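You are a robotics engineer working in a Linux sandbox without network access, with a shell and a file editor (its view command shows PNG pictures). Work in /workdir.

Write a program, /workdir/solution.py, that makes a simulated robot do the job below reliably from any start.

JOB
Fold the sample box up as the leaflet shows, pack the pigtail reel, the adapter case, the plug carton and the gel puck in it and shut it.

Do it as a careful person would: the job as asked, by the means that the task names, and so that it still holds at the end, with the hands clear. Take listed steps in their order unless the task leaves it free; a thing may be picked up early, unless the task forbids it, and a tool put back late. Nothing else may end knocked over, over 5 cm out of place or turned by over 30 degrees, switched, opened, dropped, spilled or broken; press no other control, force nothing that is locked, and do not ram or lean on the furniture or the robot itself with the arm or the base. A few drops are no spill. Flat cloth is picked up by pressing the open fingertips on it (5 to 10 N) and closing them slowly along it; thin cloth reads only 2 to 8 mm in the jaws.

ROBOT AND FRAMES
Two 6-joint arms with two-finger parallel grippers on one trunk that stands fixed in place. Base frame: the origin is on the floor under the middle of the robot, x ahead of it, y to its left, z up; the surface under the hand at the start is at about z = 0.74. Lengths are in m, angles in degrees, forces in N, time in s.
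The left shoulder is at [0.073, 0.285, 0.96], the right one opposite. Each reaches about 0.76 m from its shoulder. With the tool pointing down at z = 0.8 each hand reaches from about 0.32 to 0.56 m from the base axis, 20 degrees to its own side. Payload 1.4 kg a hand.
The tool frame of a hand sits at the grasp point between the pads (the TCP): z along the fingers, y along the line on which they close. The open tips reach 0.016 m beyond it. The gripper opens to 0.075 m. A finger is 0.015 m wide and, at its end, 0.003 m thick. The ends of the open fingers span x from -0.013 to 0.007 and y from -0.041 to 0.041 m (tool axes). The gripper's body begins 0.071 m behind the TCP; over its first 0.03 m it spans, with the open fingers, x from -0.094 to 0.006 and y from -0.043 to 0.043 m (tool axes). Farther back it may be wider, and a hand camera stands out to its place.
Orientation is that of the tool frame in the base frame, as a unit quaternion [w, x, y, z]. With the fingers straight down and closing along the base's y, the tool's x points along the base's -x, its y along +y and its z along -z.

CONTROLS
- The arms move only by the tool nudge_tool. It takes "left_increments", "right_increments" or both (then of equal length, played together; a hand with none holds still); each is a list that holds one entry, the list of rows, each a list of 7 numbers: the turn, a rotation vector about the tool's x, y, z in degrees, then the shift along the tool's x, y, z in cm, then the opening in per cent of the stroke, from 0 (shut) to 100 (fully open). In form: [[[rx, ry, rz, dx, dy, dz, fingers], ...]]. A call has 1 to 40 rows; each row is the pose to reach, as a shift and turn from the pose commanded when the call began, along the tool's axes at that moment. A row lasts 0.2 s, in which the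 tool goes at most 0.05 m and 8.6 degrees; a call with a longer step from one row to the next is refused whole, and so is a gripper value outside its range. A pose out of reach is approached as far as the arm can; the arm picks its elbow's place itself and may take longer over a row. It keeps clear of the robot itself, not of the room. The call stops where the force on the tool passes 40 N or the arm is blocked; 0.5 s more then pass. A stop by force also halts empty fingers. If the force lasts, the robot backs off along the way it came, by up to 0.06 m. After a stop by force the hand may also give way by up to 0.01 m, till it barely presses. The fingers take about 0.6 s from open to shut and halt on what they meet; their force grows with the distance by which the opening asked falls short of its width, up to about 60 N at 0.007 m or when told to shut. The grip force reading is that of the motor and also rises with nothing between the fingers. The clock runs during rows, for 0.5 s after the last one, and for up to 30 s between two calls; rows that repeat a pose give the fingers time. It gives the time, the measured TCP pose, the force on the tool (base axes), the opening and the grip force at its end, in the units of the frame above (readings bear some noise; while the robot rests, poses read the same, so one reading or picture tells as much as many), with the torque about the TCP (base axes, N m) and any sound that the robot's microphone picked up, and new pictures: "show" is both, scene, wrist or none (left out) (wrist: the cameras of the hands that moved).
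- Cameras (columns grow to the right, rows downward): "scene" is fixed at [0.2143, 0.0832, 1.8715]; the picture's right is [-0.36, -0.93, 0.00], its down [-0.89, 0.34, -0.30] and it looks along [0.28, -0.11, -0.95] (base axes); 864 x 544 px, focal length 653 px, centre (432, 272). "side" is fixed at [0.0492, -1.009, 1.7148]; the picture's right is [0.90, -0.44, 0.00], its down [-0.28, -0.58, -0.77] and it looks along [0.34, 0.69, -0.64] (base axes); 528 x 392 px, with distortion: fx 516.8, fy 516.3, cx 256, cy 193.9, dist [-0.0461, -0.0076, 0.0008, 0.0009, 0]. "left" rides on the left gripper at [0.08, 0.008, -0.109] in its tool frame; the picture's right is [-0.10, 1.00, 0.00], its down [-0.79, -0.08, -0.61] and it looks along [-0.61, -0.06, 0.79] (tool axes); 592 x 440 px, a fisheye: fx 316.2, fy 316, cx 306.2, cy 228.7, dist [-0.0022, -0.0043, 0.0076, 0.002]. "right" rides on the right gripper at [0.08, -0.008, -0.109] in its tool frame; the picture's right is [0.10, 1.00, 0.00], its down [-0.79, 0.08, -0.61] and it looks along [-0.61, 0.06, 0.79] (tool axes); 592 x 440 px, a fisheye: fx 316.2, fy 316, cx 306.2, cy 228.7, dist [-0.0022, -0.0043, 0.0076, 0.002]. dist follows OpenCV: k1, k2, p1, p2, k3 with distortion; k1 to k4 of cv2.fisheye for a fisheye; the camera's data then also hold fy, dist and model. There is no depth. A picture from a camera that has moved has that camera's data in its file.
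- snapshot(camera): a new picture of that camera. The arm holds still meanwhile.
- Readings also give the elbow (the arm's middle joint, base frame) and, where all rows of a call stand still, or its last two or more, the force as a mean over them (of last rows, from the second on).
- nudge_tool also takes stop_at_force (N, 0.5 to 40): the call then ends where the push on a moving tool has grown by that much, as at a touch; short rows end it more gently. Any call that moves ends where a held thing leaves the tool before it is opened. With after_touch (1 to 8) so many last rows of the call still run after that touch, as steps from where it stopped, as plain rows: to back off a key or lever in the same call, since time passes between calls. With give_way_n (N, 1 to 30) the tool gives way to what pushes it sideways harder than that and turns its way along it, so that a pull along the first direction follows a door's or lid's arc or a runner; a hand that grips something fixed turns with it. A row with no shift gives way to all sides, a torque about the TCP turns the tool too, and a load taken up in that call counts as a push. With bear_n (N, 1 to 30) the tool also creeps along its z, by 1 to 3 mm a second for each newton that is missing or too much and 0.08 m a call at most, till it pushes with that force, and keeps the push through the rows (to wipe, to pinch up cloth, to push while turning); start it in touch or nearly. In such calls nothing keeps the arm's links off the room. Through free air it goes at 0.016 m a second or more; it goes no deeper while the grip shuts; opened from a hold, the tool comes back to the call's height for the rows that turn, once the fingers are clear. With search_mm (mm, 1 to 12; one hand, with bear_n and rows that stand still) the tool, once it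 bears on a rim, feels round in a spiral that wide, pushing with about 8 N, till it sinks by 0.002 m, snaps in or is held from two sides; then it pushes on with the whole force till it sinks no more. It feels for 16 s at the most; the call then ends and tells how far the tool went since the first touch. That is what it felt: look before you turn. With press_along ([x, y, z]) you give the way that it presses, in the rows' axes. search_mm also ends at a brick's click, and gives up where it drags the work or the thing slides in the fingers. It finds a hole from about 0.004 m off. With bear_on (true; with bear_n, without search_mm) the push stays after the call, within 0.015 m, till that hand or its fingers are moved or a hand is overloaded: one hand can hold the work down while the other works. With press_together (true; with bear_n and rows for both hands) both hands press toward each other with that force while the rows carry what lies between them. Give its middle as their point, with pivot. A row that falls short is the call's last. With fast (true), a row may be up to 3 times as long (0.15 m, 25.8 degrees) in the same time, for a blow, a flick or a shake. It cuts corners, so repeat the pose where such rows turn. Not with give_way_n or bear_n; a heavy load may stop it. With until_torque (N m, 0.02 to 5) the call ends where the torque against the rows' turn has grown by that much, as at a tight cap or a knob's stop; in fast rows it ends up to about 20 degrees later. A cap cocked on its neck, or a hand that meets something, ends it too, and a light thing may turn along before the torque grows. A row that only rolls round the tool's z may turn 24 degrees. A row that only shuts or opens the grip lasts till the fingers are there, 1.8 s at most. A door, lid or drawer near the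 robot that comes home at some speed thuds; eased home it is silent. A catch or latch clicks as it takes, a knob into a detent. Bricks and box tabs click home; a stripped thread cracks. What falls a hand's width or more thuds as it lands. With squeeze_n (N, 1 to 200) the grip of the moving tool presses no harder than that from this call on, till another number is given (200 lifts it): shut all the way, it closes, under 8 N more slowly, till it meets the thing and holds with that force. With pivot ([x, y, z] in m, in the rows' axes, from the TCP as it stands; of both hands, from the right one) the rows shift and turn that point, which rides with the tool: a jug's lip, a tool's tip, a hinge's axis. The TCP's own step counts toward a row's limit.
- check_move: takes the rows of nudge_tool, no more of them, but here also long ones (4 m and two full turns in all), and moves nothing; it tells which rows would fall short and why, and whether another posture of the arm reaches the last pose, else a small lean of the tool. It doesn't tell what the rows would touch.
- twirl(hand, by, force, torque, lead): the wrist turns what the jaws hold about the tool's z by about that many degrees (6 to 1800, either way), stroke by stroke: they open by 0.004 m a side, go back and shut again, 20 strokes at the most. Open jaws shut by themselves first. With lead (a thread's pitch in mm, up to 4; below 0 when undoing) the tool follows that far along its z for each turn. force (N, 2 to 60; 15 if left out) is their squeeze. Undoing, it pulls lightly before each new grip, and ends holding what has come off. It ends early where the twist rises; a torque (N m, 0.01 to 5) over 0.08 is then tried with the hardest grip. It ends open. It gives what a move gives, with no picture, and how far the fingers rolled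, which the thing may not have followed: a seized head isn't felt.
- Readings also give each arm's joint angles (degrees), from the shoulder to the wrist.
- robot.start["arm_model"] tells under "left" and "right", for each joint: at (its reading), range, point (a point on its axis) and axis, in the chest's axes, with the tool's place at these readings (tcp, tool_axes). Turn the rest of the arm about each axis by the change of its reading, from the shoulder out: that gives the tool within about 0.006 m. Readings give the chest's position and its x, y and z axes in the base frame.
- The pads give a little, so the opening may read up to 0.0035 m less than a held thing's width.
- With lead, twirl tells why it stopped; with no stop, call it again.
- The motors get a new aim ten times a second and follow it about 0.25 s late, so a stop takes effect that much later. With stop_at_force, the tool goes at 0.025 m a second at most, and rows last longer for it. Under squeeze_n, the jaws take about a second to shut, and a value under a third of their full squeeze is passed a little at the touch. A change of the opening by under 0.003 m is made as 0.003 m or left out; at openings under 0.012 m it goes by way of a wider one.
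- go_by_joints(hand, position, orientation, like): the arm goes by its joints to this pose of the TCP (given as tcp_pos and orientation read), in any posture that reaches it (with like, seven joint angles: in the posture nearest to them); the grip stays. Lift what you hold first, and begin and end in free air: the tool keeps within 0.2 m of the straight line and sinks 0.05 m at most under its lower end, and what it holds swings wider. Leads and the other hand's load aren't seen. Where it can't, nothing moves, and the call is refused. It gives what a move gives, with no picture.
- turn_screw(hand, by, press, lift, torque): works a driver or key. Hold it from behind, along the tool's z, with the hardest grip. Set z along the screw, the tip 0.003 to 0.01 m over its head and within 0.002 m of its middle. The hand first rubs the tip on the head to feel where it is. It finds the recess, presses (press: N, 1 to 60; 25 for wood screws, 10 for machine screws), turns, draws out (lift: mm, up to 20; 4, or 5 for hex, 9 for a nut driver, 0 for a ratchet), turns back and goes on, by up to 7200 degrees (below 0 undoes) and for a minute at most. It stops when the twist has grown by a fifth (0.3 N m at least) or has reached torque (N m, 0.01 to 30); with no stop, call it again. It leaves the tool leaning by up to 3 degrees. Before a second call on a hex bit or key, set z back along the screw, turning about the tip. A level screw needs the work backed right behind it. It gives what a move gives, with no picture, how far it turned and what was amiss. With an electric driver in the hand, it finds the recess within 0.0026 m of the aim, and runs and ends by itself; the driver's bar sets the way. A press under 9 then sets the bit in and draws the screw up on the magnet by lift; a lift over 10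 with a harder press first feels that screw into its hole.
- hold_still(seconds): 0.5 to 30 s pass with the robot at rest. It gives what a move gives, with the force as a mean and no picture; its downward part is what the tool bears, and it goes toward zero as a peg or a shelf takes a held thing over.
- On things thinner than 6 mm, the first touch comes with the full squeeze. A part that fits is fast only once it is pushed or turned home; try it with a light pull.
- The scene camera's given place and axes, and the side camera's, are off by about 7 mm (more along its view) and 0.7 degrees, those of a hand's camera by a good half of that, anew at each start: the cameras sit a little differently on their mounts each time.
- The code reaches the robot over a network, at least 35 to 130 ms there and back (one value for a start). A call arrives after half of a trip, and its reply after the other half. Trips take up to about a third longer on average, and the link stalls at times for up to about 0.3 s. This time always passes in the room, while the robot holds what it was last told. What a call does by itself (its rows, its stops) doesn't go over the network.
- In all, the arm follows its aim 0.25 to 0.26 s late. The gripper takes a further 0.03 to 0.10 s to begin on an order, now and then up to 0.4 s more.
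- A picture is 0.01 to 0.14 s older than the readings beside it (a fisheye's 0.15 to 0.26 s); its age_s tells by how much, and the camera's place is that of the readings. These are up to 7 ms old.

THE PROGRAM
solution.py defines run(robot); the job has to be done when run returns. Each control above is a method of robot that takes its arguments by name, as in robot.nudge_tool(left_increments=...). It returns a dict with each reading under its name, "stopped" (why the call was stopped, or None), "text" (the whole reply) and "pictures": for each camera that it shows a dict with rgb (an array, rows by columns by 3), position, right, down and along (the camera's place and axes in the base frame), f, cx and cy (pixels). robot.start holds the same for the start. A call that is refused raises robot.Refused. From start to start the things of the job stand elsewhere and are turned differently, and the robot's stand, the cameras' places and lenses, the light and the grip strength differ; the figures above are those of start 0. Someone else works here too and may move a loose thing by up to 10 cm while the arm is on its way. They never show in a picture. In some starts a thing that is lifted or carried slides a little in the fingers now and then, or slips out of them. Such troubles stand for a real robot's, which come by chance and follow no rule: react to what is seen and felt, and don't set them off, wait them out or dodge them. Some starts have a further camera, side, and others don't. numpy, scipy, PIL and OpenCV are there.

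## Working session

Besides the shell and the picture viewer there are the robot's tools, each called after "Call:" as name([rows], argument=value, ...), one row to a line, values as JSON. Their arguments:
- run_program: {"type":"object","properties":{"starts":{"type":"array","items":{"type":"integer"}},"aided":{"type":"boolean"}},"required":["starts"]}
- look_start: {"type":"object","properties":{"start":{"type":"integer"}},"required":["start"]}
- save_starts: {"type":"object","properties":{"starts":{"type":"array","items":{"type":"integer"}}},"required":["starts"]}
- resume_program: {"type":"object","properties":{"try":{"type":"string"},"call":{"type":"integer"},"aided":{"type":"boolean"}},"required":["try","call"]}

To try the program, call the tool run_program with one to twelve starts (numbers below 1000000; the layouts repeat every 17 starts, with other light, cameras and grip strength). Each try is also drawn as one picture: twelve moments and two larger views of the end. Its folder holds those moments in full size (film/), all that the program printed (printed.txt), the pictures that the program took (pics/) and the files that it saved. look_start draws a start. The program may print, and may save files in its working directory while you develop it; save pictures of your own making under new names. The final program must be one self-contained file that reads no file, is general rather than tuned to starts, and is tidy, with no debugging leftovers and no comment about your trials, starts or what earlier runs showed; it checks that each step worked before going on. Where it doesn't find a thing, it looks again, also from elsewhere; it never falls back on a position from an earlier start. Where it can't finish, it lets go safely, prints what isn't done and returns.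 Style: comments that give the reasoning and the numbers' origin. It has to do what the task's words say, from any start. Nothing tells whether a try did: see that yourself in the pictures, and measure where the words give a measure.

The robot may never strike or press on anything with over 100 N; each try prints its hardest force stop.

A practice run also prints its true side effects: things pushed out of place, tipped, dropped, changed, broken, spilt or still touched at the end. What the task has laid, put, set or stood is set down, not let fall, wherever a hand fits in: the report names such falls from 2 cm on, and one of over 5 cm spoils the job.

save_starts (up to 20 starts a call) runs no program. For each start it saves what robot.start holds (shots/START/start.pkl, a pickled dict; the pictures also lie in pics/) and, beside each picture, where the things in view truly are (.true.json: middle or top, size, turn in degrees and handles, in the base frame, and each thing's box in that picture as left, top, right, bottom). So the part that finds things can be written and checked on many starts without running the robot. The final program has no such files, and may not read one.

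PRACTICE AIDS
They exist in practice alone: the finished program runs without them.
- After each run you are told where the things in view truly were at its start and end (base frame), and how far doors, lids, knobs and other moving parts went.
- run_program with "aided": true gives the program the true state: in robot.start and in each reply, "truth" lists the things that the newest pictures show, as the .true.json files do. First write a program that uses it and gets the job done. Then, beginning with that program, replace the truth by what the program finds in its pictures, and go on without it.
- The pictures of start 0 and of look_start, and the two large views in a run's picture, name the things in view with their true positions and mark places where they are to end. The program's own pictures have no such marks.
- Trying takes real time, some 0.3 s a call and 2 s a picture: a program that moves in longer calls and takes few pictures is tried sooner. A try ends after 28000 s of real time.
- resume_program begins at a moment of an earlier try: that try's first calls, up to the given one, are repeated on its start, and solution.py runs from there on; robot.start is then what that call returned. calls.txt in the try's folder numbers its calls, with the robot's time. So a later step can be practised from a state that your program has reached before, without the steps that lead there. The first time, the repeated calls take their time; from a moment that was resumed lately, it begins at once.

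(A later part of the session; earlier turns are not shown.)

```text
truly, parts that move: sample box left side turns from 90 (shut) to 0 (open) degrees: 0 at the start, 0 to 143.5 on the way, 89.3 at the end; sample box left front ear turns from 90 (shut) to 0 (open) degrees: -0 at the start, -20.6 to 140.8 on the way, 89.6 at the end; sample box left back ear turns from 90 (shut) to 0 (open) degrees: 0 at the start, -21.8 to 141.3 on the way, 89.7 at the end; sample box front wall turns from 90 (shut) to 0 (open) degrees: -0 at the start, -0 to 91.9 on the way, 89.4 at the end; sample box wall top turns from 90 (shut) to 0 (open) degrees: -0 at the start, -0.2 to 98.8 on the way, 83.3 at the end; sample box inner wall turns from 90 (shut) to 0 (open) degrees: 0 at the start, -0.4 to 109.4 on the way, 95.8 at the end; sample box back wall turns from 90 (shut) to 0 (open) degrees: -0 at the start, -2.8 to 90.6 on the way, 89.1 at the end; sample box left lid wing turns from 90 (shut) to 0 (open) degrees: 0 at the start, -0.1 to 149.3 on the way, 87.6 at the end
The box is folded, packed and shut.

start 111: the program ran to its end; ended at 985 s after 632 calls; force stops 0; side effects: none; picture: runs/086_start111/film.png
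truly, at the start (base frame, m): sample box middle [0.351, 0.04, 0.741], turned -78.0 degrees; pigtail reel middle [0.475, 0.397, 0.75], turned -79.0 degrees; sample box inside top [0.353, 0.04, 0.743], turned -78.0 degrees; adapter case middle [0.529, -0.187, 0.75], turned -75.0 degrees; plug carton middle [0.283, 0.239, 0.749], turned -20.0 degrees; gel puck middle [0.443, -0.237, 0.749], turned 95.0 degrees; sample box left side middle [0.328, 0.152, 0.741], turned to 0.0 degrees (shut 90.0, open 0.0); sample box left back ear middle [0.424, 0.172, 0.741], turned to 0.0 degrees (shut 90.0, open 0.0); sample box left front ear middle [0.228, 0.131, 0.741], turned to -0.0 degrees (shut 90.0, open 0.0); sample box back wall middle [0.448, 0.06, 0.741], turned to -0.0 degrees (shut 90.0, open 0.0); sample box left lid wing middle [0.522, 0.182, 0.741], turned to 0.0 degrees (shut 90.0, open 0.0); sample box front wall middle [0.254, 0.02, 0.741], turned to -0.0 degrees (shut 90.0, open 0.0); sample box wall top middle [0.228, 0.014, 0.741], turned to -0.0 degrees (shut 90.0, open 0.0); sample box inner wall middle [0.204, 0.009, 0.741], turned to -0.0 degrees (shut 90.0, open 0.0); sample box lid middle [0.54, 0.08, 0.741], turned to 0.0 degrees (shut 90.0, open 0.0); sample box right side middle [0.374, -0.072, 0.741], turned to 0.0 degrees (shut 90.0, open 0.0)
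truly, at the end (base frame, m): sample box middle [0.424, 0.054, 0.741], turned -175.0 degrees; pigtail reel middle [0.382, 0.079, 0.753], turned 102.0 degrees; sample box inside top [0.425, 0.052, 0.743], turned -175.0 degrees; plug carton middle [0.396, 0.017, 0.752], turned -175.0 degrees; gel puck middle [0.463, 0.024, 0.752], turned 112.0 degrees; sample box wall top middle [0.418, 0.127, 0.787], turned to 74.9 degrees (shut 90.0, open 0.0); sample box right front ear middle [0.355, 0.121, 0.764], turned to 89.6 degrees (shut 90.0, open 0.0); sample box front wall middle [0.417, 0.13, 0.764], turned to 89.6 degrees (shut 90.0, open 0.0); sample box inner wall middle [0.418, 0.123, 0.766], turned to 103.9 degrees (shut 90.0, open 0.0); sample box lid flap middle [0.419, 0.119, 0.764], turned to 85.3 degrees (shut 90.0, open 0.0); sample box left front ear middle [0.481, 0.133, 0.764], turned to 89.6 degrees (shut 90.0, open 0.0); sample box right side middle [0.333, 0.046, 0.764], turned to 89.5 degrees (shut 90.0, open 0.0); sample box right lid wing middle [0.338, 0.041, 0.767], turned to 87.6 degrees (shut 90.0, open 0.0); sample box right back ear middle [0.365, -0.025, 0.764], turned to 89.6 degrees (shut 90.0, open 0.0); sample box lid middle [0.425, 0.047, 0.784], turned to 94.4 degrees (shut 90.0, open 0.0); sample box back wall middle [0.432, -0.023, 0.764], turned to 87.3 degrees (shut 90.0, open 0.0)
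truly, parts that move: sample box left side turns from 90 (shut) to 0 (open) degrees: 0 at the start, 0 to 144.4 on the way, 89.5 at the end; sample box left back ear turns from 90 (shut) to 0 (open) degrees: 0 at the start, -25.3 to 141.7 on the way, 89.6 at the end; sample box left front ear turns from 90 (shut) to 0 (open) degrees: -0 at the start, -23 to 141.2 on the way, 89.6 at the end; sample box back wall turns from 90 (shut) to 0 (open) degrees: -0 at the start, -5.4 to 90.6 on the way, 87.3 at the end; sample box left lid wing turns from 90 (shut) to 0 (open) degrees: 0 at the start, 0 to 149.5 on the way, 87.6 at the end; sample box front wall turns from 90 (shut) to 0 (open) degrees: -0 at the start, -0 to 91.9 on the way, 89.6 at the end; sample box wall top turns from 90 (shut) to 0 (open) degrees: -0 at the start, -0.2 to 98.3 on the way, 74.9 at the end; sample box inner wall turns from 90 (shut) to 0 (open) degrees: -0 at the start, -0 to 110.3 on the way, 103.9 at the end
While folding the back wall up: stopped in row 9 (right hand): the held thing left the tool; the commanded pose is now the measured one.
The box is folded, packed and shut.

start 112: the program ran to its end; ended at 1020 s after 654 calls; force stops 0; side effects: none; picture: runs/086_start112/film.png
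truly, at the start (base frame, m): sample box middle [0.474, -0.088, 0.741], turned -123.0 degrees; pigtail reel middle [0.55, 0.108, 0.75], turned -48.0 degrees; sample box inside top [0.475, -0.089, 0.743], turned -123.0 degrees; adapter case middle [0.482, -0.345, 0.75], turned -73.0 degrees; plug carton middle [0.45, 0.196, 0.749], turned 141.0 degrees; gel puck middle [0.401, -0.351, 0.749], turned -19.0 degrees; sample box right side middle [0.411, -0.183, 0.741], turned to 0.0 degrees (shut 90.0, open 0.0); sample box right front ear middle [0.326, -0.127, 0.741], turned to -0.0 degrees (shut 90.0, open 0.0); sample box inner wall middle [0.348, -0.005, 0.741], turned to 0.0 degrees (shut 90.0, open 0.0); sample box wall top middle [0.37, -0.019, 0.741], turned to -0.0 degrees (shut 90.0, open 0.0); sample box right back ear middle [0.494, -0.237, 0.741], turned to 0.0 degrees (shut 90.0, open 0.0); sample box front wall middle [0.391, -0.033, 0.741], turned to -0.0 degrees (shut 90.0, open 0.0); sample box left front ear middle [0.452, 0.063, 0.741], turned to -0.0 degrees (shut 90.0, open 0.0); sample box back wall middle [0.557, -0.143, 0.741], turned to -0.0 degrees (shut 90.0, open 0.0); sample box right lid wing middle [0.58, -0.283, 0.741], turned to 0.0 degrees (shut 90.0, open 0.0); sample box left side middle [0.537, 0.007, 0.741], turned to 0.0 degrees (shut 90.0, open 0.0)
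truly, at the end (base frame, m): sample box middle [0.44, 0.035, 0.741], turned 180.0 degrees; pigtail reel middle [0.399, 0.064, 0.753], turned -63.0 degrees; sample box inside top [0.44, 0.034, 0.743], turned 180.0 degrees; adapter case middle [0.472, 0.058, 0.753], turned 4.0 degrees; plug carton middle [0.407, 0.002, 0.752], turned -1.0 degrees; sample box right front ear middle [0.376, 0.109, 0.764], turned to 89.6 degrees (shut 90.0, open 0.0); sample box wall top middle [0.44, 0.109, 0.787], turned to 79.9 degrees (shut 90.0, open 0.0); sample box front wall middle [0.44, 0.112, 0.764], turned to 89.4 degrees (shut 90.0, open 0.0); sample box inner wall middle [0.44, 0.105, 0.766], turned to 99.1 degrees (shut 90.0, open 0.0); sample box lid flap middle [0.44, 0.101, 0.764], turned to 85.3 degrees (shut 90.0, open 0.0); sample box left front ear middle [0.503, 0.109, 0.764], turned to 89.6 degrees (shut 90.0, open 0.0); sample box right side middle [0.348, 0.035, 0.764], turned to 89.5 degrees (shut 90.0, open 0.0); sample box right lid wing middle [0.352, 0.031, 0.767], turned to 87.6 degrees (shut 90.0, open 0.0); sample box right back ear middle [0.373, -0.038, 0.764], turned to 89.6 degrees (shut 90.0, open 0.0); sample box lid middle [0.44, 0.028, 0.784], turned to 94.3 degrees (shut 90.0, open 0.0); sample box back wall middle [0.44, -0.042, 0.764], turned to 87.3 degrees (shut 90.0, open 0.0)
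truly, parts that move: sample box right side turns from 90 (shut) to 0 (open) degrees: 0 at the start, 0 to 141.8 on the way, 89.5 at the end; sample box right front ear turns from 90 (shut) to 0 (open) degrees: -0 at the start, -15.8 to 140.8 on the way, 89.6 at the end; sample box inner wall turns from 90 (shut) to 0 (open) degrees: 0 at the start, -0.1 to 109.1 on the way, 99.1 at the end; sample box wall top turns from 90 (shut) to 0 (open) degrees: -0 at the start, -0.3 to 97.5 on the way, 79.9 at the end; sample box right back ear turns from 90 (shut) to 0 (open) degrees: 0 at the start, -17.2 to 141.8 on the way, 89.6 at the end; sample box front wall turns from 90 (shut) to 0 (open) degrees: -0 at the start, -0 to 91.7 on the way, 89.4 at the end; sample box left front ear turns from 90 (shut) to 0 (open) degrees: -0 at the start, -18.7 to 140.8 on the way, 89.6 at the end; sample box back wall turns from 90 (shut) to 0 (open) degrees: -0 at the start, -2.5 to 90.6 on the way, 87.3 at the end
The box is folded, packed and shut.

start 113: the program ran to its end; ended at 1026 s after 669 calls; force stops 0; side effects: none; picture: runs/086_start113/film.png
truly, at the start (base frame, m): sample box middle [0.44, -0.085, 0.741], turned -111.0 degrees; pigtail reel middle [0.314, 0.136, 0.75], turned 139.0 degrees; sample box inside top [0.442, -0.086, 0.743], turned -111.0 degrees; adapter case middle [0.422, -0.494, 0.75], turned 143.0 degrees; plug carton middle [0.476, 0.098, 0.749], turned 158.0 degrees; gel puck middle [0.513, -0.327, 0.749], turned -162.0 degrees; sample box inner wall middle [0.3, -0.03, 0.741], turned to 0.0 degrees (shut 90.0, open 0.0); sample box wall top middle [0.323, -0.04, 0.741], turned to -0.0 degrees (shut 90.0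, open 0.0); sample box front wall middle [0.348, -0.049, 0.741], turned to -0.0 degrees (shut 90.0, open 0.0); sample box left front ear middle [0.387, 0.058, 0.741], turned to -0.0 degrees (shut 90.0, open 0.0); sample box right front ear middle [0.304, -0.154, 0.741], turned to -0.0 degrees (shut 90.0, open 0.0); sample box right side middle [0.399, -0.191, 0.741], turned to 0.0 degrees (shut 90.0, open 0.0); sample box left side middle [0.481, 0.021, 0.741], turned to 0.0 degrees (shut 90.0, open 0.0); sample box right back ear middle [0.491, -0.227, 0.741], turned to 0.0 degrees (shut 90.0, open 0.0); sample box back wall middle [0.533, -0.121, 0.741], turned to -0.0 degrees (shut 90.0, open 0.0); sample box left back ear middle [0.573, -0.015, 0.741], turned to 0.0 degrees (shut 90.0, open 0.0)
truly, at the end (base frame, m): sample box middle [0.444, 0.033, 0.741], turned -178.0 degrees; pigtail reel middle [0.403, 0.061, 0.753], turned 125.0 degrees; sample box inside top [0.444, 0.031, 0.743], turned -178.0 degrees; adapter case middle [0.477, 0.055, 0.753], turned -177.0 degrees; plug carton middle [0.412, 0.001, 0.752], turned 1.0 degrees; gel puck middle [0.482, 0.002, 0.752], turned 107.0 degrees; sample box right front ear middle [0.379, 0.105, 0.764], turned to 89.6 degrees (shut 90.0, open 0.0); sample box wall top middle [0.442, 0.107, 0.787], turned to 82.1 degrees (shut 90.0, open 0.0); sample box front wall middle [0.442, 0.11, 0.764], turned to 89.4 degrees (shut 90.0, open 0.0); sample box inner wall middle [0.442, 0.103, 0.765], turned to 96.9 degrees (shut 90.0, open 0.0); sample box lid flap middle [0.442, 0.098, 0.763], turned to 85.2 degrees (shut 90.0, open 0.0); sample box left front ear middle [0.505, 0.108, 0.764], turned to 89.6 degrees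 (shut 90.0, open 0.0); sample box right side middle [0.353, 0.03, 0.764], turned to 89.5 degrees (shut 90.0, open 0.0); sample box right lid wing middle [0.357, 0.026, 0.767], turned to 87.6 degrees (shut 90.0, open 0.0); sample box right back ear middle [0.38, -0.042, 0.764], turned to 90.0 degrees (shut 90.0, open 0.0); sample box lid middle [0.444, 0.026, 0.784], turned to 94.5 degrees (shut 90.0, open 0.0)
truly, parts that move: sample box inner wall turns from 90 (shut) to 0 (open) degrees: 0 at the start, -0.3 to 109.1 on the way, 96.9 at the end; sample box wall top turns from 90 (shut) to 0 (open) degrees: -0 at the start, -0.1 to 98.3 on the way, 82.1 at the end; sample box front wall turns from 90 (shut) to 0 (open) degrees: -0 at the start, -0 to 92 on the way, 89.4 at the end; sample box left front ear turns from 90 (shut) to 0 (open) degrees: -0 at the start, -17.4 to 141.2 on the way, 89.6 at the end; sample box right front ear turns from 90 (shut) to 0 (open) degrees: -0 at the start, -18.9 to 141.1 on the way, 89.6 at the end; sample box right side turns from 90 (shut) to 0 (open) degrees: 0 at the start, 0 to 142.9 on the way, 89.5 at the end; sample box left side turns from 90 (shut) to 0 (open) degrees: 0 at the start, 0 to 142.4 on the way, 89.5 at the end; sample box right back ear turns from 90 (shut) to 0 (open) degrees: 0 at the start, -21.5 to 141.3 on the way, 90 at the end
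While clearing the table: stopped in row 13 (left hand): the held thing left the tool; the commanded pose is now the measured one.
The box is folded, packed and shut.

start 114: the program ran to its end; ended at 1159 s after 768 calls; force stops 0; side effects: none; picture: runs/086_start114/film.png
truly, at the start (base frame, m): sample box middle [0.371, -0.143, 0.741], turned -65.0 degrees; pigtail reel middle [0.397, 0.168, 0.75], turned 39.0 degrees; sample box inside top [0.373, -0.142, 0.743], turned -65.0 degrees; adapter case middle [0.528, -0.331, 0.75], turned 129.0 degrees; plug carton middle [0.349, 0.071, 0.749], turned -70.0 degrees; gel puck middle [0.45, -0.312, 0.749], turned 85.0 degrees; sample box left side middle [0.323, -0.039, 0.741], turned to 0.0 degrees (shut 90.0, open 0.0); sample box left front ear middle [0.231, -0.082, 0.741], turned to -0.0 degrees (shut 90.0, open 0.0); sample box left back ear middle [0.413, 0.002, 0.741], turned to 0.0 degrees (shut 90.0, open 0.0); sample box front wall middle [0.281, -0.185, 0.741], turned to -0.0 degrees (shut 90.0, open 0.0); sample box right front ear middle [0.327, -0.289, 0.741], turned to -0.0 degrees (shut 90.0, open 0.0); sample box wall top middle [0.258, -0.195, 0.741], turned to -0.0 degrees (shut 90.0, open 0.0); sample box inner wall middle [0.234, -0.206, 0.741], turned to 0.0 degrees (shut 90.0, open 0.0); sample box right side middle [0.419, -0.246, 0.741], turned to 0.0 degrees (shut 90.0, open 0.0); sample box back wall middle [0.461, -0.101, 0.741], turned to -0.0 degrees (shut 90.0, open 0.0); sample box left lid wing middle [0.505, 0.034, 0.741], turned to 0.0 degrees (shut 90.0, open 0.0)
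truly, at the end (base frame, m): sample box middle [0.424, 0.047, 0.741], turned -177.0 degrees; pigtail reel middle [0.381, 0.075, 0.753], turned -3.0 degrees; sample box inside top [0.424, 0.045, 0.743], turned -177.0 degrees; adapter case middle [0.455, 0.07, 0.753], turned -177.0 degrees; plug carton middle [0.394, 0.015, 0.752], turned -177.0 degrees; sample box wall top middle [0.42, 0.12, 0.787], turned to 82.5 degrees (shut 90.0, open 0.0); sample box front wall middle [0.42, 0.123, 0.764], turned to 89.4 degrees (shut 90.0, open 0.0); sample box inner wall middle [0.42, 0.116, 0.765], turned to 96.5 degrees (shut 90.0, open 0.0); sample box lid flap middle [0.421, 0.113, 0.762], turned to 87.6 degrees (shut 90.0, open 0.0); sample box left front ear middle [0.483, 0.123, 0.764], turned to 89.6 degrees (shut 90.0, open 0.0); sample box right side middle [0.333, 0.042, 0.764], turned to 89.4 degrees (shut 90.0, open 0.0); sample box right lid wing middle [0.337, 0.039, 0.766], turned to 87.6 degrees (shut 90.0, open 0.0); sample box lid middle [0.425, 0.042, 0.783], turned to 92.7 degrees (shut 90.0, open 0.0); sample box right back ear middle [0.362, -0.03, 0.764], turned to 89.6 degrees (shut 90.0, open 0.0); sample box back wall middle [0.429, -0.03, 0.764], turned to 90.0 degrees (shut 90.0, open 0.0); sample box left lid wing middle [0.512, 0.049, 0.766], turned to 87.6 degrees (shut 90.0, open 0.0)
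truly, parts that move: sample box left side turns from 90 (shut) to 0 (open) degrees: 0 at the start, 0 to 144.3 on the way, 89.4 at the end; sample box left front ear turns from 90 (shut) to 0 (open) degrees: -0 at the start, -22.7 to 142.1 on the way, 89.6 at the end; sample box left back ear turns from 90 (shut) to 0 (open) degrees: 0 at the start, -25.1 to 140.8 on the way, 89.6 at the end; sample box front wall turns from 90 (shut) to 0 (open) degrees: -0 at the start, -0 to 92 on the way, 89.4 at the end; sample box right front ear turns from 90 (shut) to 0 (open) degrees: -0 at the start, -20.2 to 141 on the way, 89.6 at the end; sample box wall top turns from 90 (shut) to 0 (open) degrees: -0 at the start, -0.1 to 98.4 on the way, 82.5 at the end; sample box inner wall turns from 90 (shut) to 0 (open) degrees: 0 at the start, -0.2 to 108.6 on the way, 96.5 at the end; sample box right side turns from 90 (shut) to 0 (open) degrees: 0 at the start, 0 to 143.4 on the way, 89.4 at the end
While packing: stopped in row 12 (left hand): the held thing left the tool; the commanded pose is now the measured one.
The box is folded, packed and shut.

start 115: the program ran to its end; ended at 1116 s after 724 calls; force stops 2, the hardest at 40 N; side effects: none; picture: runs/086_start115/film.png
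truly, at the start (base frame, m): sample box middle [0.339, -0.072, 0.741], turned -90.0 degrees; pigtail reel middle [0.511, 0.26, 0.75], turned 164.0 degrees; sample box inside top [0.341, -0.072, 0.743], turned -90.0 degrees; adapter case middle [0.432, -0.279, 0.75], turned -165.0 degrees; plug carton middle [0.254, 0.15, 0.749], turned -80.0 degrees; gel puck middle [0.231, -0.272, 0.749], turned 55.0 degrees; sample box right side middle [0.339, -0.186, 0.741], turned to 0.0 degrees (shut 90.0, open 0.0); sample box right back ear middle [0.438, -0.186, 0.741], turned to 0.0 degrees (shut 90.0, open 0.0); sample box right front ear middle [0.237, -0.186, 0.741], turned to -0.0 degrees (shut 90.0, open 0.0); sample box left front ear middle [0.237, 0.042, 0.741], turned to -0.0 degrees (shut 90.0, open 0.0); sample box left side middle [0.339, 0.042, 0.741], turned to 0.0 degrees (shut 90.0, open 0.0); sample box right lid wing middle [0.535, -0.176, 0.741], turned to 0.0 degrees (shut 90.0, open 0.0); sample box back wall middle [0.438, -0.072, 0.741], turned to -0.0 degrees (shut 90.0, open 0.0); sample box front wall middle [0.24, -0.072, 0.741], turned to -0.0 degrees (shut 90.0, open 0.0); sample box wall top middle [0.214, -0.072, 0.741], turned to -0.0 degrees (shut 90.0, open 0.0); sample box inner wall middle [0.188, -0.072, 0.741], turned to 0.0 degrees (shut 90.0, open 0.0)
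truly, at the end (base frame, m): sample box middle [0.424, 0.028, 0.741], turned -180.0 degrees; pigtail reel middle [0.382, 0.059, 0.753], turned 65.0 degrees; sample box inside top [0.424, 0.026, 0.743], turned -180.0 degrees; adapter case middle [0.457, 0.052, 0.753], turned -178.0 degrees; plug carton middle [0.394, -0.006, 0.752], turned 180.0 degrees; gel puck middle [0.464, -0.005, 0.752], turned -70.0 degrees; sample box wall top middle [0.424, 0.101, 0.787], turned to 82.5 degrees (shut 90.0, open 0.0); sample box right front ear middle [0.361, 0.101, 0.764], turned to 89.6 degrees (shut 90.0, open 0.0); sample box front wall middle [0.424, 0.105, 0.764], turned to 89.4 degrees (shut 90.0, open 0.0); sample box inner wall middle [0.424, 0.098, 0.765], turned to 96.5 degrees (shut 90.0, open 0.0); sample box lid flap middle [0.424, 0.093, 0.763], turned to 84.9 degrees (shut 90.0, open 0.0); sample box left front ear middle [0.487, 0.101, 0.764], turned to 89.6 degrees (shut 90.0, open 0.0); sample box right side middle [0.333, 0.028, 0.764], turned to 89.6 degrees (shut 90.0, open 0.0); sample box right lid wing middle [0.337, 0.023, 0.767], turned to 87.6 degrees (shut 90.0, open 0.0); sample box lid middle [0.424, 0.021, 0.784], turned to 94.7 degrees (shut 90.0, open 0.0); sample box right back ear middle [0.358, -0.046, 0.764], turned to 89.5 degrees (shut 90.0, open 0.0)
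truly, parts that move: sample box right side turns from 90 (shut) to 0 (open) degrees: 0 at the start, 0 to 141.5 on the way, 89.6 at the end; sample box right back ear turns from 90 (shut) to 0 (open) degrees: 0 at the start, -16.5 to 141.1 on the way, 89.5 at the end; sample box right front ear turns from 90 (shut) to 0 (open) degrees: -0 at the start, -14.7 to 140.5 on the way, 89.6 at the end; sample box left front ear turns from 90 (shut) to 0 (open) degrees: -0 at the start, -26.9 to 142 on the way, 89.6 at the end; sample box left side turns from 90 (shut) to 0 (open) degrees: 0 at the start, 0 to 145.8 on the way, 89.6 at the end; sample box right lid wing turns from 90 (shut) to 0 (open) degrees: 0 at the start, -0.7 to 148.7 on the way, 87.6 at the end; sample box back wall turns from 90 (shut) to 0 (open) degrees: -0 at the start, -5.6 to 90.6 on the way, 87.2 at the end; sample box front wall turns from 90 (shut) to 0 (open) degrees: -0 at the start, -0 to 91.7 on the way, 89.4 at the end
While folding a side up: stopped in row 9 (right hand): the force on the tool passed its limit at 40 N (the readings are from after the stop); the commanded pose is now the measured one.
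While folding the ears in: stopped in row 1 (right hand): the force on the tool passed its limit at 40 N (the readings are from after the stop); the commanded pose is now the measured one.
The box is folded, packed and shut.

start 116: the program ran to its end; ended at 1373 s after 888 calls; force stops 1, the hardest at 40 N; side effects: none; picture: runs/086_start116/film.png
truly, at the start (base frame, m): sample box middle [0.5, 0.054, 0.741], turned 88.0 degrees; pigtail reel middle [0.454, 0.324, 0.75], turned 90.0 degrees; sample box inside top [0.498, 0.054, 0.743], turned 88.0 degrees; adapter case middle [0.388, -0.256, 0.75], turned 51.0 degrees; plug carton middle [0.338, 0.27, 0.749], turned -139.0 degrees; gel puck middle [0.49, -0.141, 0.749], turned -25.0 degrees; sample box right lid wing middle [0.308, 0.165, 0.741], turned to 0.0 degrees (shut 90.0, open 0.0); sample box left lid wing middle [0.3, -0.043, 0.741], turned to 0.0 degrees (shut 90.0, open 0.0); sample box right back ear middle [0.406, 0.171, 0.741], turned to 0.0 degrees (shut 90.0, open 0.0); sample box left back ear middle [0.397, -0.057, 0.741], turned to 0.0 degrees (shut 90.0, open 0.0); sample box lid middle [0.307, 0.061, 0.741], turned to 0.0 degrees (shut 90.0, open 0.0); sample box back wall middle [0.401, 0.057, 0.741], turned to -0.0 degrees (shut 90.0, open 0.0); sample box right side middle [0.504, 0.168, 0.741], turned to 0.0 degrees (shut 90.0, open 0.0); sample box lid flap middle [0.217, 0.064, 0.741], turned to 0.0 degrees (shut 90.0, open 0.0); sample box left side middle [0.496, -0.06, 0.741], turned to 0.0 degrees (shut 90.0, open 0.0); sample box right front ear middle [0.606, 0.164, 0.741], turned to -0.0 degrees (shut 90.0, open 0.0)
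truly, at the end (base frame, m): sample box middle [0.411, 0.015, 0.741], turned -130.0 degrees; pigtail reel middle [0.358, 0.003, 0.753], turned -27.0 degrees; sample box inside top [0.412, 0.014, 0.743], turned -130.0 degrees; adapter case middle [0.409, 0.053, 0.753], turned 50.0 degrees; plug carton middle [0.413, -0.029, 0.752], turned -130.0 degrees; gel puck middle [0.456, 0.022, 0.752], turned -13.0 degrees; sample box right lid wing middle [0.487, -0.163, 0.814], turned to 87.4 degrees (shut 90.0, open 0.0); sample box left front ear middle [0.395, 0.111, 0.765], turned to 89.6 degrees (shut 90.0, open 0.0); sample box wall top middle [0.354, 0.062, 0.787], turned to 78.6 degrees (shut 90.0, open 0.0); sample box front wall middle [0.352, 0.064, 0.764], turned to 89.5 degrees (shut 90.0, open 0.0); sample box inner wall middle [0.357, 0.059, 0.766], turned to 100.3 degrees (shut 90.0, open 0.0); sample box right back ear middle [0.427, -0.086, 0.764], turned to 82.1 degrees (shut 90.0, open 0.0); sample box left side middle [0.47, 0.085, 0.764], turned to 88.7 degrees (shut 90.0, open 0.0); sample box right side middle [0.352, -0.056, 0.764], turned to 88.7 degrees (shut 90.0, open 0.0); sample box lid flap middle [0.597, -0.14, 0.851], turned to 57.5 degrees (shut 90.0, open 0.0); sample box lid middle [0.548, -0.1, 0.798], turned to -0.3 degrees (shut 90.0, open 0.0)
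truly, parts that move: sample box right lid wing turns from 90 (shut) to 0 (open) degrees: 0 at the start, 0 to 150.5 on the way, 87.4 at the end; sample box left lid wing turns from 90 (shut) to 0 (open) degrees: 0 at the start, -0.2 to 149 on the way, 86.4 at the end; sample box right back ear turns from 90 (shut) to 0 (open) degrees: 0 at the start, -23.4 to 141.4 on the way, 82.1 at the end; sample box left back ear turns from 90 (shut) to 0 (open) degrees: 0 at the start, -24.5 to 141.1 on the way, 82.1 at the end; sample box lid turns from 90 (shut) to 0 (open) degrees: 0 at the start, -1.5 to 1.1 on the way, -0.3 at the end; sample box back wall turns from 90 (shut) to 0 (open) degrees: -0 at the start, -5.4 to 83.7 on the way, 29.2 at the end; sample box right side turns from 90 (shut) to 0 (open) degrees: 0 at the start, 0 to 143.7 on the way, 88.7 at the end; sample box lid flap turns from 90 (shut) to 0 (open) degrees: 0 at the start, 0 to 101 on the way, 57.5 at the end
While laying the blank straight: stopped in row 5 (left hand): the force on the tool passed its limit at 40 N (the readings are from after the stop); the commanded pose is now the measured one.
While packing: stopped in row 10 (left hand): the held thing left the tool; the commanded pose is now the measured one.
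While packing: stopped in row 20 (right hand): the held thing left the tool; the commanded pose is now the measured one.
Giving up: packing hasn't worked. Not done: the items packed, the lid shut.

start 117: the program ran to its end; ended at 1011 s after 654 calls; force stops 0; side effects: none; picture: runs/086_start117/film.png
truly, at the start (base frame, m): sample box middle [0.439, -0.009, 0.741], turned -107.0 degrees; pigtail reel middle [0.535, 0.178, 0.75], turned 21.0 degrees; sample box inside top [0.441, -0.009, 0.743], turned -107.0 degrees; adapter case middle [0.479, -0.255, 0.75], turned -163.0 degrees; plug carton middle [0.419, 0.188, 0.749], turned -15.0 degrees; gel puck middle [0.347, -0.304, 0.749], turned 100.0 degrees; sample box left front ear middle [0.374, 0.129, 0.741], turned to -0.0 degrees (shut 90.0, open 0.0); sample box inner wall middle [0.295, 0.034, 0.741], turned to 0.0 degrees (shut 90.0, open 0.0); sample box wall top middle [0.319, 0.027, 0.741], turned to -0.0 degrees (shut 90.0, open 0.0); sample box front wall middle [0.344, 0.019, 0.741], turned to -0.0 degrees (shut 90.0, open 0.0); sample box left side middle [0.472, 0.1, 0.741], turned to 0.0 degrees (shut 90.0, open 0.0); sample box right front ear middle [0.309, -0.089, 0.741], turned to -0.0 degrees (shut 90.0, open 0.0); sample box left back ear middle [0.566, 0.072, 0.741], turned to 0.0 degrees (shut 90.0, open 0.0); sample box right side middle [0.406, -0.118, 0.741], turned to 0.0 degrees (shut 90.0, open 0.0); sample box back wall middle [0.534, -0.037, 0.741], turned to -0.0 degrees (shut 90.0, open 0.0); sample box right back ear middle [0.501, -0.146, 0.741], turned to 0.0 degrees (shut 90.0, open 0.0)
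truly, at the end (base frame, m): sample box middle [0.421, 0.048, 0.741], turned -174.0 degrees; pigtail reel middle [0.375, 0.07, 0.753], turned 97.0 degrees; sample box inside top [0.421, 0.046, 0.743], turned -174.0 degrees; plug carton middle [0.395, 0.012, 0.752], turned -173.0 degrees; gel puck middle [0.462, 0.021, 0.752], turned 54.0 degrees; sample box wall top middle [0.413, 0.121, 0.787], turned to 81.1 degrees (shut 90.0, open 0.0); sample box right front ear middle [0.35, 0.114, 0.764], turned to 89.6 degrees (shut 90.0, open 0.0); sample box front wall middle [0.412, 0.124, 0.764], turned to 89.4 degrees (shut 90.0, open 0.0); sample box inner wall middle [0.413, 0.117, 0.765], turned to 97.9 degrees (shut 90.0, open 0.0); sample box lid flap middle [0.414, 0.113, 0.762], turned to 85.0 degrees (shut 90.0, open 0.0); sample box left front ear middle [0.475, 0.128, 0.764], turned to 89.6 degrees (shut 90.0, open 0.0); sample box right side middle [0.33, 0.037, 0.764], turned to 89.6 degrees (shut 90.0, open 0.0); sample box right lid wing middle [0.334, 0.033, 0.766], turned to 87.6 degrees (shut 90.0, open 0.0); sample box lid middle [0.422, 0.041, 0.783], turned to 94.7 degrees (shut 90.0, open 0.0); sample box back wall middle [0.43, -0.029, 0.764], turned to 87.9 degrees (shut 90.0, open 0.0); sample box left side middle [0.512, 0.058, 0.764], turned to 89.6 degrees (shut 90.0, open 0.0)
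truly, parts that move: sample box left front ear turns from 90 (shut) to 0 (open) degrees: -0 at the start, -22.7 to 141.8 on the way, 89.6 at the end; sample box inner wall turns from 90 (shut) to 0 (open) degrees: 0 at the start, 0 to 108.8 on the way, 97.9 at the end; sample box wall top turns from 90 (shut) to 0 (open) degrees: -0 at the start, -0.2 to 98.4 on the way, 81.1 at the end; sample box front wall turns from 90 (shut) to 0 (open) degrees: -0 at the start, -0 to 91.8 on the way, 89.4 at the end; sample box left side turns from 90 (shut) to 0 (open) degrees: 0 at the start, 0 to 144.3 on the way, 89.6 at the end; sample box right front ear turns from 90 (shut) to 0 (open) degrees: -0 at the start, -21.9 to 140.6 on the way, 89.6 at the end; sample box left back ear turns from 90 (shut) to 0 (open) degrees: 0 at the start, -25 to 141.4 on the way, 89.6 at the end; sample box right side turns from 90 (shut) to 0 (open) degrees: 0 at the start, 0 to 144 on the way, 89.6 at the end
While clearing the table: the pigtail reel is no longer where it was.
The box is folded, packed and shut.

start 118: the program ran to its end; ended at 1105 s after 737 calls; force stops 1, the hardest at 40 N; side effects: none; picture: runs/086_start118/film.png
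truly, at the start (base frame, m): sample box middle [0.437, 0.063, 0.741], turned -79.0 degrees; pigtail reel middle [0.584, 0.304, 0.75], turned -98.0 degrees; sample box inside top [0.438, 0.063, 0.743], turned -79.0 degrees; adapter case middle [0.445, -0.138, 0.75], turned 108.0 degrees; plug carton middle [0.314, 0.245, 0.749], turned 143.0 degrees; gel puck middle [0.682, -0.114, 0.749], turned 14.0 degrees; sample box right front ear middle [0.359, -0.069, 0.741], turned to -0.0 degrees (shut 90.0, open 0.0); sample box left front ear middle [0.315, 0.155, 0.741], turned to -0.0 degrees (shut 90.0, open 0.0); sample box left side middle [0.414, 0.175, 0.741], turned to 0.0 degrees (shut 90.0, open 0.0); sample box inner wall middle [0.289, 0.033, 0.741], turned to 0.0 degrees (shut 90.0, open 0.0); sample box wall top middle [0.314, 0.038, 0.741], turned to -0.0 degrees (shut 90.0, open 0.0); sample box right side middle [0.459, -0.049, 0.741], turned to 0.0 degrees (shut 90.0, open 0.0); sample box front wall middle [0.339, 0.043, 0.741], turned to -0.0 degrees (shut 90.0, open 0.0); sample box left back ear middle [0.511, 0.194, 0.741], turned to 0.0 degrees (shut 90.0, open 0.0); sample box back wall middle [0.534, 0.082, 0.741], turned to -0.0 degrees (shut 90.0, open 0.0); sample box right back ear middle [0.556, -0.03, 0.741], turned to 0.0 degrees (shut 90.0, open 0.0)
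truly, at the end (base frame, m): sample box middle [0.436, 0.046, 0.741], turned -176.0 degrees; pigtail reel middle [0.392, 0.071, 0.753], turned 9.0 degrees; sample box inside top [0.436, 0.045, 0.743], turned -176.0 degrees; adapter case middle [0.464, 0.071, 0.753], turned 7.0 degrees; plug carton middle [0.405, 0.011, 0.752], turned 4.0 degrees; gel puck middle [0.475, 0.018, 0.752], turned 59.0 degrees; sample box wall top middle [0.43, 0.12, 0.787], turned to 81.4 degrees (shut 90.0, open 0.0); sample box front wall middle [0.43, 0.123, 0.764], turned to 89.4 degrees (shut 90.0, open 0.0); sample box inner wall middle [0.43, 0.116, 0.765], turned to 97.6 degrees (shut 90.0, open 0.0); sample box lid flap middle [0.431, 0.111, 0.762], turned to 84.4 degrees (shut 90.0, open 0.0); sample box left front ear middle [0.493, 0.124, 0.764], turned to 89.6 degrees (shut 90.0, open 0.0); sample box right side middle [0.344, 0.04, 0.764], turned to 89.7 degrees (shut 90.0, open 0.0); sample box right lid wing middle [0.348, 0.035, 0.766], turned to 87.6 degrees (shut 90.0, open 0.0); sample box right back ear middle [0.375, -0.032, 0.764], turned to 89.5 degrees (shut 90.0, open 0.0); sample box lid middle [0.436, 0.039, 0.783], turned to 95.3 degrees (shut 90.0, open 0.0); sample box back wall middle [0.441, -0.031, 0.764], turned to 87.4 degrees (shut 90.0, open 0.0)
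truly, parts that move: sample box right front ear turns from 90 (shut) to 0 (open) degrees: -0 at the start, -16.8 to 141.3 on the way, 89.6 at the end; sample box left front ear turns from 90 (shut) to 0 (open) degrees: -0 at the start, -22.8 to 141.3 on the way, 89.6 at the end; sample box left side turns from 90 (shut) to 0 (open) degrees: 0 at the start, 0 to 144.4 on the way, 89.7 at the end; sample box inner wall turns from 90 (shut) to 0 (open) degrees: 0 at the start, 0 to 108.6 on the way, 97.6 at the end; sample box wall top turns from 90 (shut) to 0 (open) degrees: -0 at the start, -0.4 to 99 on the way, 81.4 at the end; sample box right side turns from 90 (shut) to 0 (open) degrees: 0 at the start, 0 to 142.1 on the way, 89.7 at the end; sample box front wall turns from 90 (shut) to 0 (open) degrees: -0 at the start, -0.1 to 90.8 on the way, 89.4 at the end; sample box left back ear turns from 90 (shut) to 0 (open) degrees: 0 at the start, -25.3 to 141.1 on the way, 89.8 at the end
While folding a side up: stopped in row 10 (right hand): the force on the tool passed its limit at 40 N (the readings are from after the stop); the commanded pose is now the measured one.
While packing: stopped in row 13 (left hand): the held thing left the tool; the commanded pose is now the measured one.
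  return _methods._mean(a, axis=axis, dtype=dtype,
  ret = um.true_divide(
The box is folded, packed and shut.
```

View /workdir/runs/086_start116/film.png

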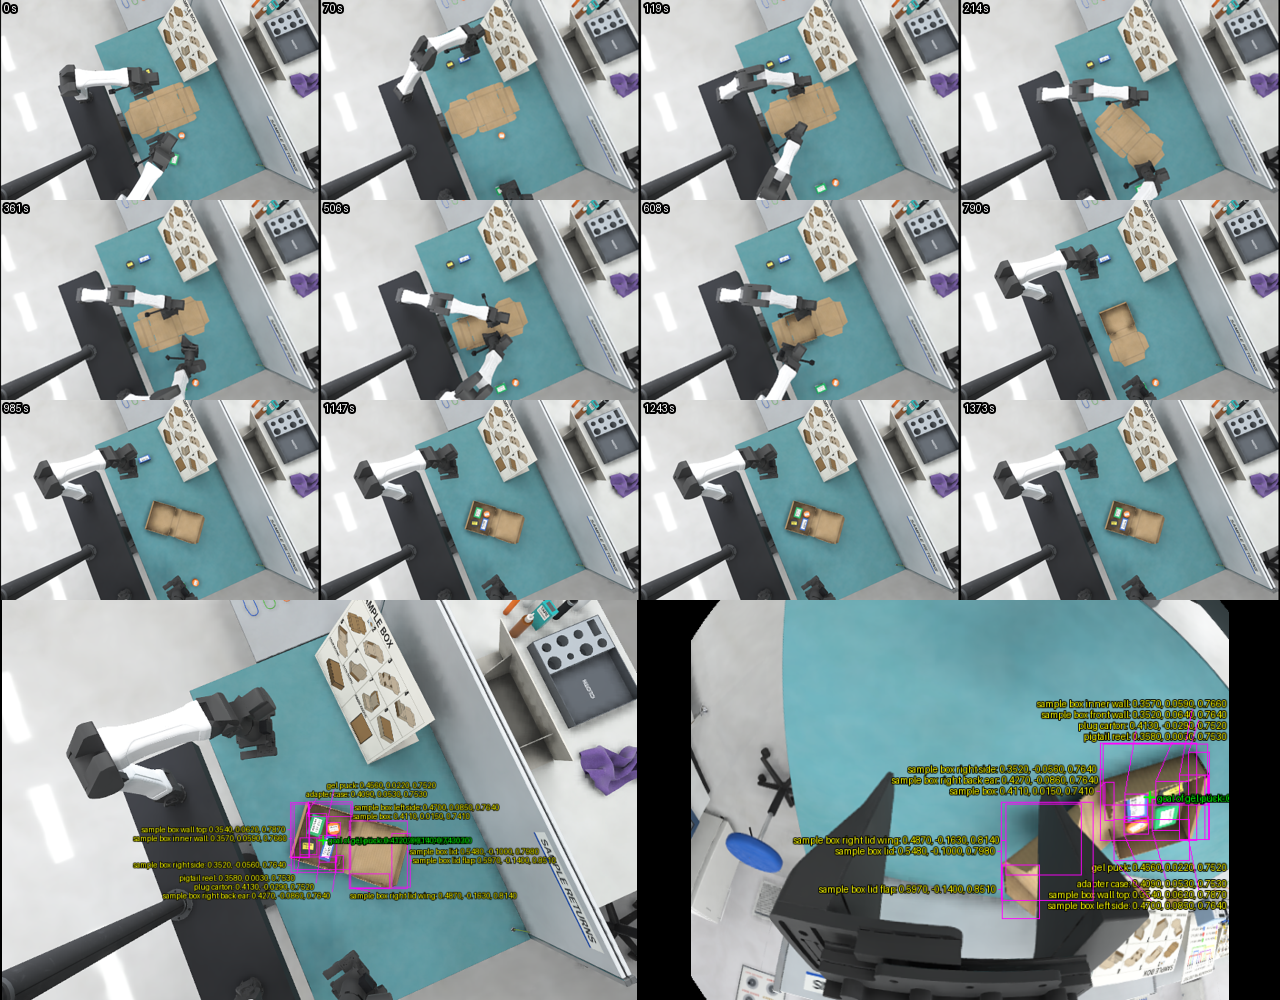

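```bash
cd /workdir && cmp solution.py final_copy.py && echo same; wc -l src/*.py; cat mk mkfinal; ls runs/086_start116/pics | wc -l; ls runs/086_start116/pics | tail -40; tail -5 runs/086_start116/calls.txt
```

```text
same
   158 src/a_geom.py
   522 src/b_vision.py
   360 src/c_robot.py
   216 src/d_items.py
   816 src/e_fold.py
   133 src/f_main.py
  2205 total
#!/bin/bash
cd /workdir; cat src/[a-f]_*.py dev/h.py ${1:+dev/$1.py} > solution.py; python3 -m py_compile solution.py
#!/bin/bash
cd /workdir; cat src/[a-f]_*.py | grep -v 'rig\.note(\|self\.note(' > solution.py; python3 -m py_compile solution.py; cp solution.py final_copy.py
awk 'length>120{print "long", FNR}' solution.py; wc -l solution.py
python3 - <<'P'
import ast,collections
src=open('/workdir/solution.py').read(); t=ast.parse(src)
loads=collections.Counter(n.id for n in ast.walk(t) if isinstance(n,ast.Name) and isinstance(n.ctx,ast.Load))
attrs=collections.Counter(n.attr for n in ast.walk(t) if isinstance(n,ast.Attribute) and isinstance(n.ctx,ast.Load))
for n in ast.walk(t):
    if isinstance(n,(ast.FunctionDef,ast.ClassDef)) and not loads[n.name] and not attrs[n.name] and n.name not in('run','__init__'): print('unused def',n.name)
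    if isinstance(n,ast.Attribute) and isinstance(n.ctx,ast.Store) and not attrs[n.attr]: print('unused attr',n.attr)
    if isinstance(n,ast.FunctionDef):
        L={m.id for m in ast.walk(n) if isinstance(m,ast.Name) and isinstance(m.ctx,ast.Load)}
        S={m.id for m in ast.walk(n) if isinstance(m,ast.Name) and isinstance(m.ctx,ast.Store)}|{a.arg for a in n.args.args}
        for s in S-L-{'_','self'}: print('unused',s,'in',n.name)
for n in t.body:
    if isinstance(n,ast.Assign):
        for m in ast.walk(n.targets[0]):
            if isinstance(m,ast.Name) and not loads[m.id]: print('unused global',m.id)
    if isinstance(n,(ast.Import,ast.ImportFrom)):
        for a in n.names:
            if not loads[a.asname or a.name]: print('unused import',a.name)
import builtins
D={n.name for n in ast.walk(t) if isinstance(n,(ast.FunctionDef,ast.ClassDef))}|{m.id for m in ast.walk(t) if isinstance(m,ast.Name) and isinstance(m.ctx,ast.Store)}|{a.arg for a in ast.walk(t) if isinstance(a,ast.arg)}|{a.asname or a.name for a in ast.walk(t) if isinstance(a,ast.alias)}|{h.name for h in ast.walk(t) if isinstance(h,ast.ExceptHandler)}
print('undefined',[k for k in loads if k not in D and not hasattr(builtins,k)])
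P
460
870_left.json
870_left.png
873_left.json
873_left.png
876_left.json
876_left.png
882_scene.json
882_scene.png
884_left.json
884_left.png
885_right.json
885_right.png
889_left.json
889_left.png
892_left.json
892_left.png
895_left.json
895_left.png
898_left.json
898_left.png
901_left.json
901_left.png
905_left.json
905_left.png
908_left.json
908_left.png
911_left.json
911_left.png
917_scene.json
917_scene.png
919_left.json
919_left.png
920_right.json
920_right.png
923_right.json
923_right.png
926_right.json
926_right.png
930_right.json
930_right.png
884 1367.0 s nudge_tool
885 1368.2 s nudge_tool
886 1369.2 s nudge_tool
887 1370.4 s nudge_tool
888 1373.4 s nudge_tool
```

```bash
cd /workdir && cat src/d_items.py
```

```text
# ---------------------------------------------------------------- the four items

GENTLE = 8  # N: holds these light things and doesn't dent the carton
STACKED = TABLE + CARD + 0.02  # the level of an item that has slipped and fallen on a packed one
# Two rows in the box, with room for the fingers round each item and for the lid's wings and flap at the walls.
PLACES = {"adapter case": (-0.036, -0.026), "pigtail reel": (0.042, -0.025),
          "plug carton": (0.032, 0.034), "gel puck": (-0.042, 0.032)}


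def own_hand(item):
    return "left" if item.pose[1, 3] > 0 else "right"


def spot(rig, items):
    """Looks for the items in one view after another, until all are found."""
    for item in items:
        item.pose = None
    for pic in views(rig):
        for item in items:
            if item.pose is None:
                item.pose = find_item(pic, rig.estimate.camera(pic), item)
        if all(item.pose is not None for item in items):
            return
    raise Trouble(" and ".join(f"the {item.name}" for item in items if item.pose is None) + " can't be found")


def obstacles(rig, but):
    """Points on the box and on the other items."""
    others = [apply(item.pose, item.corners) for item in rig.items if item is not but and item.pose is not None]
    return np.concatenate([rig.estimate.rim(), *others])


def room(points, place):
    return np.linalg.norm(points[:, :2] - place[:2], axis=1).min()


def plan_grasp(rig, hand, item, goal):
    """A grip across the item's width, in its own frame, that suits both where it lies and goal(grip)."""
    def grip(option):
        yaw, lean, tilt = option
        R = turn(yaw * UP) @ turn(lean * Y) @ turn(tilt * X)
        return tool(-R[:, 2], R[:, 0], (0.005 + 0.006 * sin(abs(lean)) + item.width / 2 * sin(abs(tilt))) * UP)

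    def cost(option):
        clear = min(room(others, apply(item.pose @ grip(option), finger(s, opening(item)))) for s in (-1, 1))
        return abs(option[1]) / 6 + abs(option[2]) + max(0, 0.025 - clear) * 1000

    def poses(option):
        G = grip(option)
        return [shift(height * UP) @ T for T in (item.pose @ G, goal(G) @ G) for height in (0, 0.055)]

    others = obstacles(rig, item)
    others = others[(others[:, 2] > TABLE + 0.008) | (others[:, 2] == others[:, 2].max())]
    yaws, tilts = (range(0, 360, 30), [0]) if item.round else ((0, 180), (0, -5, 5, -10, 10))
    return grip(easiest(hand, [(y, a, t) for y in yaws for a in range(-48, 49, 6) for t in tilts], poses, cost))


def opening(item):
    return min(STROKE, item.width + 0.026)


def check_hold(rig, hand, item):
    """The pads give, so the jaws read up to 3.5 mm less than the width."""
    if not -0.006 < rig.arms[hand].gap_read - item.width < 0.004:
        raise Trouble(f"the {item.name} isn't in the jaws")


def pick(rig, hand, item, goal):
    """Takes the item where the hand's camera now sees it; gives the grip in the item's frame."""
    arm, G = rig.arms[hand], plan_grasp(rig, hand, item, goal)
    travel(rig, hand, shift(0.045 * UP) @ item.pose @ G, opening(item))
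    for _ in range(5):
        pic = rig.picture(hand)
        T = find_item(pic, rig.estimate.camera(pic), item)
        if T is None and item.pose[2, 3] == STACKED:
            break  # its outline doesn't show against the one beneath, so the view from above has to do
        if T is None:
            raise Trouble(f"the {item.name} is no longer where it was")
        yaw = yaw_of(item.pose) + (0 if item.round else wrap(yaw_of(T) - yaw_of(item.pose), 180))
        before, item.pose = item.pose, pose(turn(yaw * UP), T[:3, 3])
        if np.linalg.norm(before[:3, 3] - T[:3, 3]) > 0.03 or abs(yaw - yaw_of(before)) > 15:
            rig.note(f"{item.name} has moved", hand)
            G = plan_grasp(rig, hand, item, goal)
            travel(rig, hand, shift(0.045 * UP) @ item.pose @ G)
            continue
        above = shift(0.03 * UP) @ item.pose @ G
        if np.linalg.norm(apply(above, TIP) - apply(arm.pose(), TIP)) < 0.003:
            break
        arm.trim()
        rig.go(hand, Leg(above))
    rig.go(hand, Leg(item.pose @ G, step=0.008), Leg(item.pose @ G, 0, wait=7), squeeze_n=GENTLE)
    check_hold(rig, hand, item)
    item.lifted = True
    return G


def carry(rig, hand, item, G, goal):
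    """Takes the held item to a point over goal and gives its height there.

    It goes as low as the things on the way allow, round the raised lid rather than over it. The item
    and the flared fingers fit into a cone of 45 degrees with a flat end of 0.07 m radius."""
    def place(t, bow):
        R = (tool_at(hand, (1 - t) * first + t * last) @ inv(G))[:3, :3]
        foot = (1 - t) * (start @ inv(G))[:3, 3] + t * goal[:3, 3] - bow * sin(180 * t) * X
        beyond = np.maximum(0, np.linalg.norm(tops[:, :2] - foot[:2], axis=1) - 0.07)
        return pose(R, [*foot[:2], max(TABLE + 0.016, np.max(tops[:, 2] + 0.014 - beyond))])

    def merit(way):
        """Of ways that are as high, the first and straightest one wins."""
        return min(6, round(ease(hand, [P @ G for P in way]))) - round(100 * max(P[2, 3] for P in way))

    start, tops = rig.arms[hand].aimed_pose(), obstacles(rig, item)
    first, last = joints(hand, start)[0], joints(hand, shift(0.03 * UP) @ goal @ G)[0]
    way = max(([place(t, bow) for t in np.linspace(0, 1, 21)] for bow in (0, 0.04, 0.08, 0.12)), key=merit)
    rig.go(hand, Leg(way[0] @ G, step=0.008), *[Leg(P @ G) for P in way[1:]])
    check_hold(rig, hand, item)
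    return way[-1][2, 3] - goal[2, 3]


def set_down(rig, hand, item, G, goal):
    T = goal @ G
    rig.go(hand, Leg(shift(0.008 * UP) @ T, step=0.012), Leg(T, push=-2 * UP, step=0.005, wait=1))
    check_hold(rig, hand, item)
    rig.go(hand, Leg(T, item.width + 0.01, wait=3), Leg(shift(0.06 * UP) @ T, step=0.012), sliding=True)
    item.pose, item.lifted = goal, False
    rig.note(f"{item.name} put down", hand)


def is_aside(item):
    """Beyond the blank's sweep, and where a hand reaches straight down."""
    x, y = item.pose[:2, 3]
    return abs(y) > 0.39 and 0.28 < x < 0.52


def set_aside(rig, item, mat):
    """Moves an item out of the way of the folding, to a place well on the mat that its hand reaches with ease."""
    hand, others = own_hand(item), obstacles(rig, item)

    def badness(place):
        lack = max(0, 0.065 - room(others, place), 0.06 - cv2.pointPolygonTest(mat, tuple(place), True))
        return 20 * lack + abs(place[0] - 0.36) + 2 * abs(abs(place[1]) - 0.43)

    places = [np.array([x, y * SIDE[hand]]) for x in np.arange(0.3, 0.51, 0.01) for y in np.arange(0.4, 0.481, 0.01)]
    place = min(places, key=badness)

    def goal(G):
        """The item turned so that the hand's camera comes to face the robot."""
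        return on_table(*place, 180 - yaw_of(G))

    G = pick(rig, hand, item, goal)
    carry(rig, hand, item, G, goal(G))
    set_down(rig, hand, item, G, goal(G))


def overlap(rig, item, P, scale=1.0):
    """The area (mm2) that the item, at P in the box, shares with the packed ones, all grown by a scale."""
    def footprint(thing, P):
        return cv2.convexHull(np.float32(1000 * apply(P, thing.corners * scale)[:, :2]))

    return sum(cv2.intersectConvexConvex(footprint(item, P), footprint(other, other.packed))[0]
               for other in rig.items if other is not item and other.packed is not None)


def judge(rig, item):
    """Counts an item as packed if it lies on no other one, and clear of where the wings and the flap come down."""
    P, item.packed = inv(rig.estimate.box()) @ item.pose, None
    x, y, _ = apply(P, item.corners).T
    if overlap(rig, item, P) > 150:
        item.pose[2, 3] = STACKED
    elif abs(x).max() < 0.083 and y.min() > -0.064 and y.max() < 0.076:
        item.packed = P


def free_place(rig, item):
    """The item's own place in the box, or a mirror image of it where something else has come to lie there."""
    x, y = PLACES[item.name]
    places = [shift([a * x, b * y, CARD]) for a, b in ((1, 1), (-1, 1), (1, -1), (-1, -1))]
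    return min(places, key=lambda P: overlap(rig, item, P, 1.15))


def pack(rig, item):
    hand, place = own_hand(item), free_place(rig, item)
    park(rig, OTHER[hand])

    def in_place(G):
        """Of the turns that look alike, the one that leaves the hand's camera most towards its shoulder."""
        P = rig.estimate.box() @ place
        turns = [pose(turn(yaw * UP)) for yaw in range(0, 360, 30 if item.round else 180)]
        return place @ max(turns, key=lambda R: (P @ R @ G)[:3, 0] @ (shoulder(hand) - P[:3, 3]))

    G = pick(rig, hand, item, lambda G: rig.estimate.box() @ in_place(G))
    P, origin = in_place(G), item.pose
    height = carry(rig, hand, item, G, rig.estimate.box() @ P)
    try:
        home_in(rig, hand, lambda: shift(height * UP) @ rig.estimate.box() @ P @ G, 0.003)
    except Trouble:
        # The box isn't where it was, so the item goes back to where it came from, well above wherever the box is.
        check_hold(rig, hand, item)
        travel(rig, hand, shift(0.03 * UP) @ origin @ G)
        set_down(rig, hand, item, G, origin)
        raise
    set_down(rig, hand, item, G, rig.estimate.box() @ P)
    item.packed = P


def check_packed(rig, pics):
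    """Judges the items that the pictures show, the last packed first, since that one would lie on top."""
    for item in reversed(rig.items):
        found = (find_item(pic, rig.estimate.camera(pic), item) for pic in pics)
        T = next((T for T in found if T is not None), None)
        if T is not None:
            item.pose = T
            judge(rig, item)
        rig.note(f"{item.name} seen {T is not None} packed {item.packed is not None}", item=item)
```

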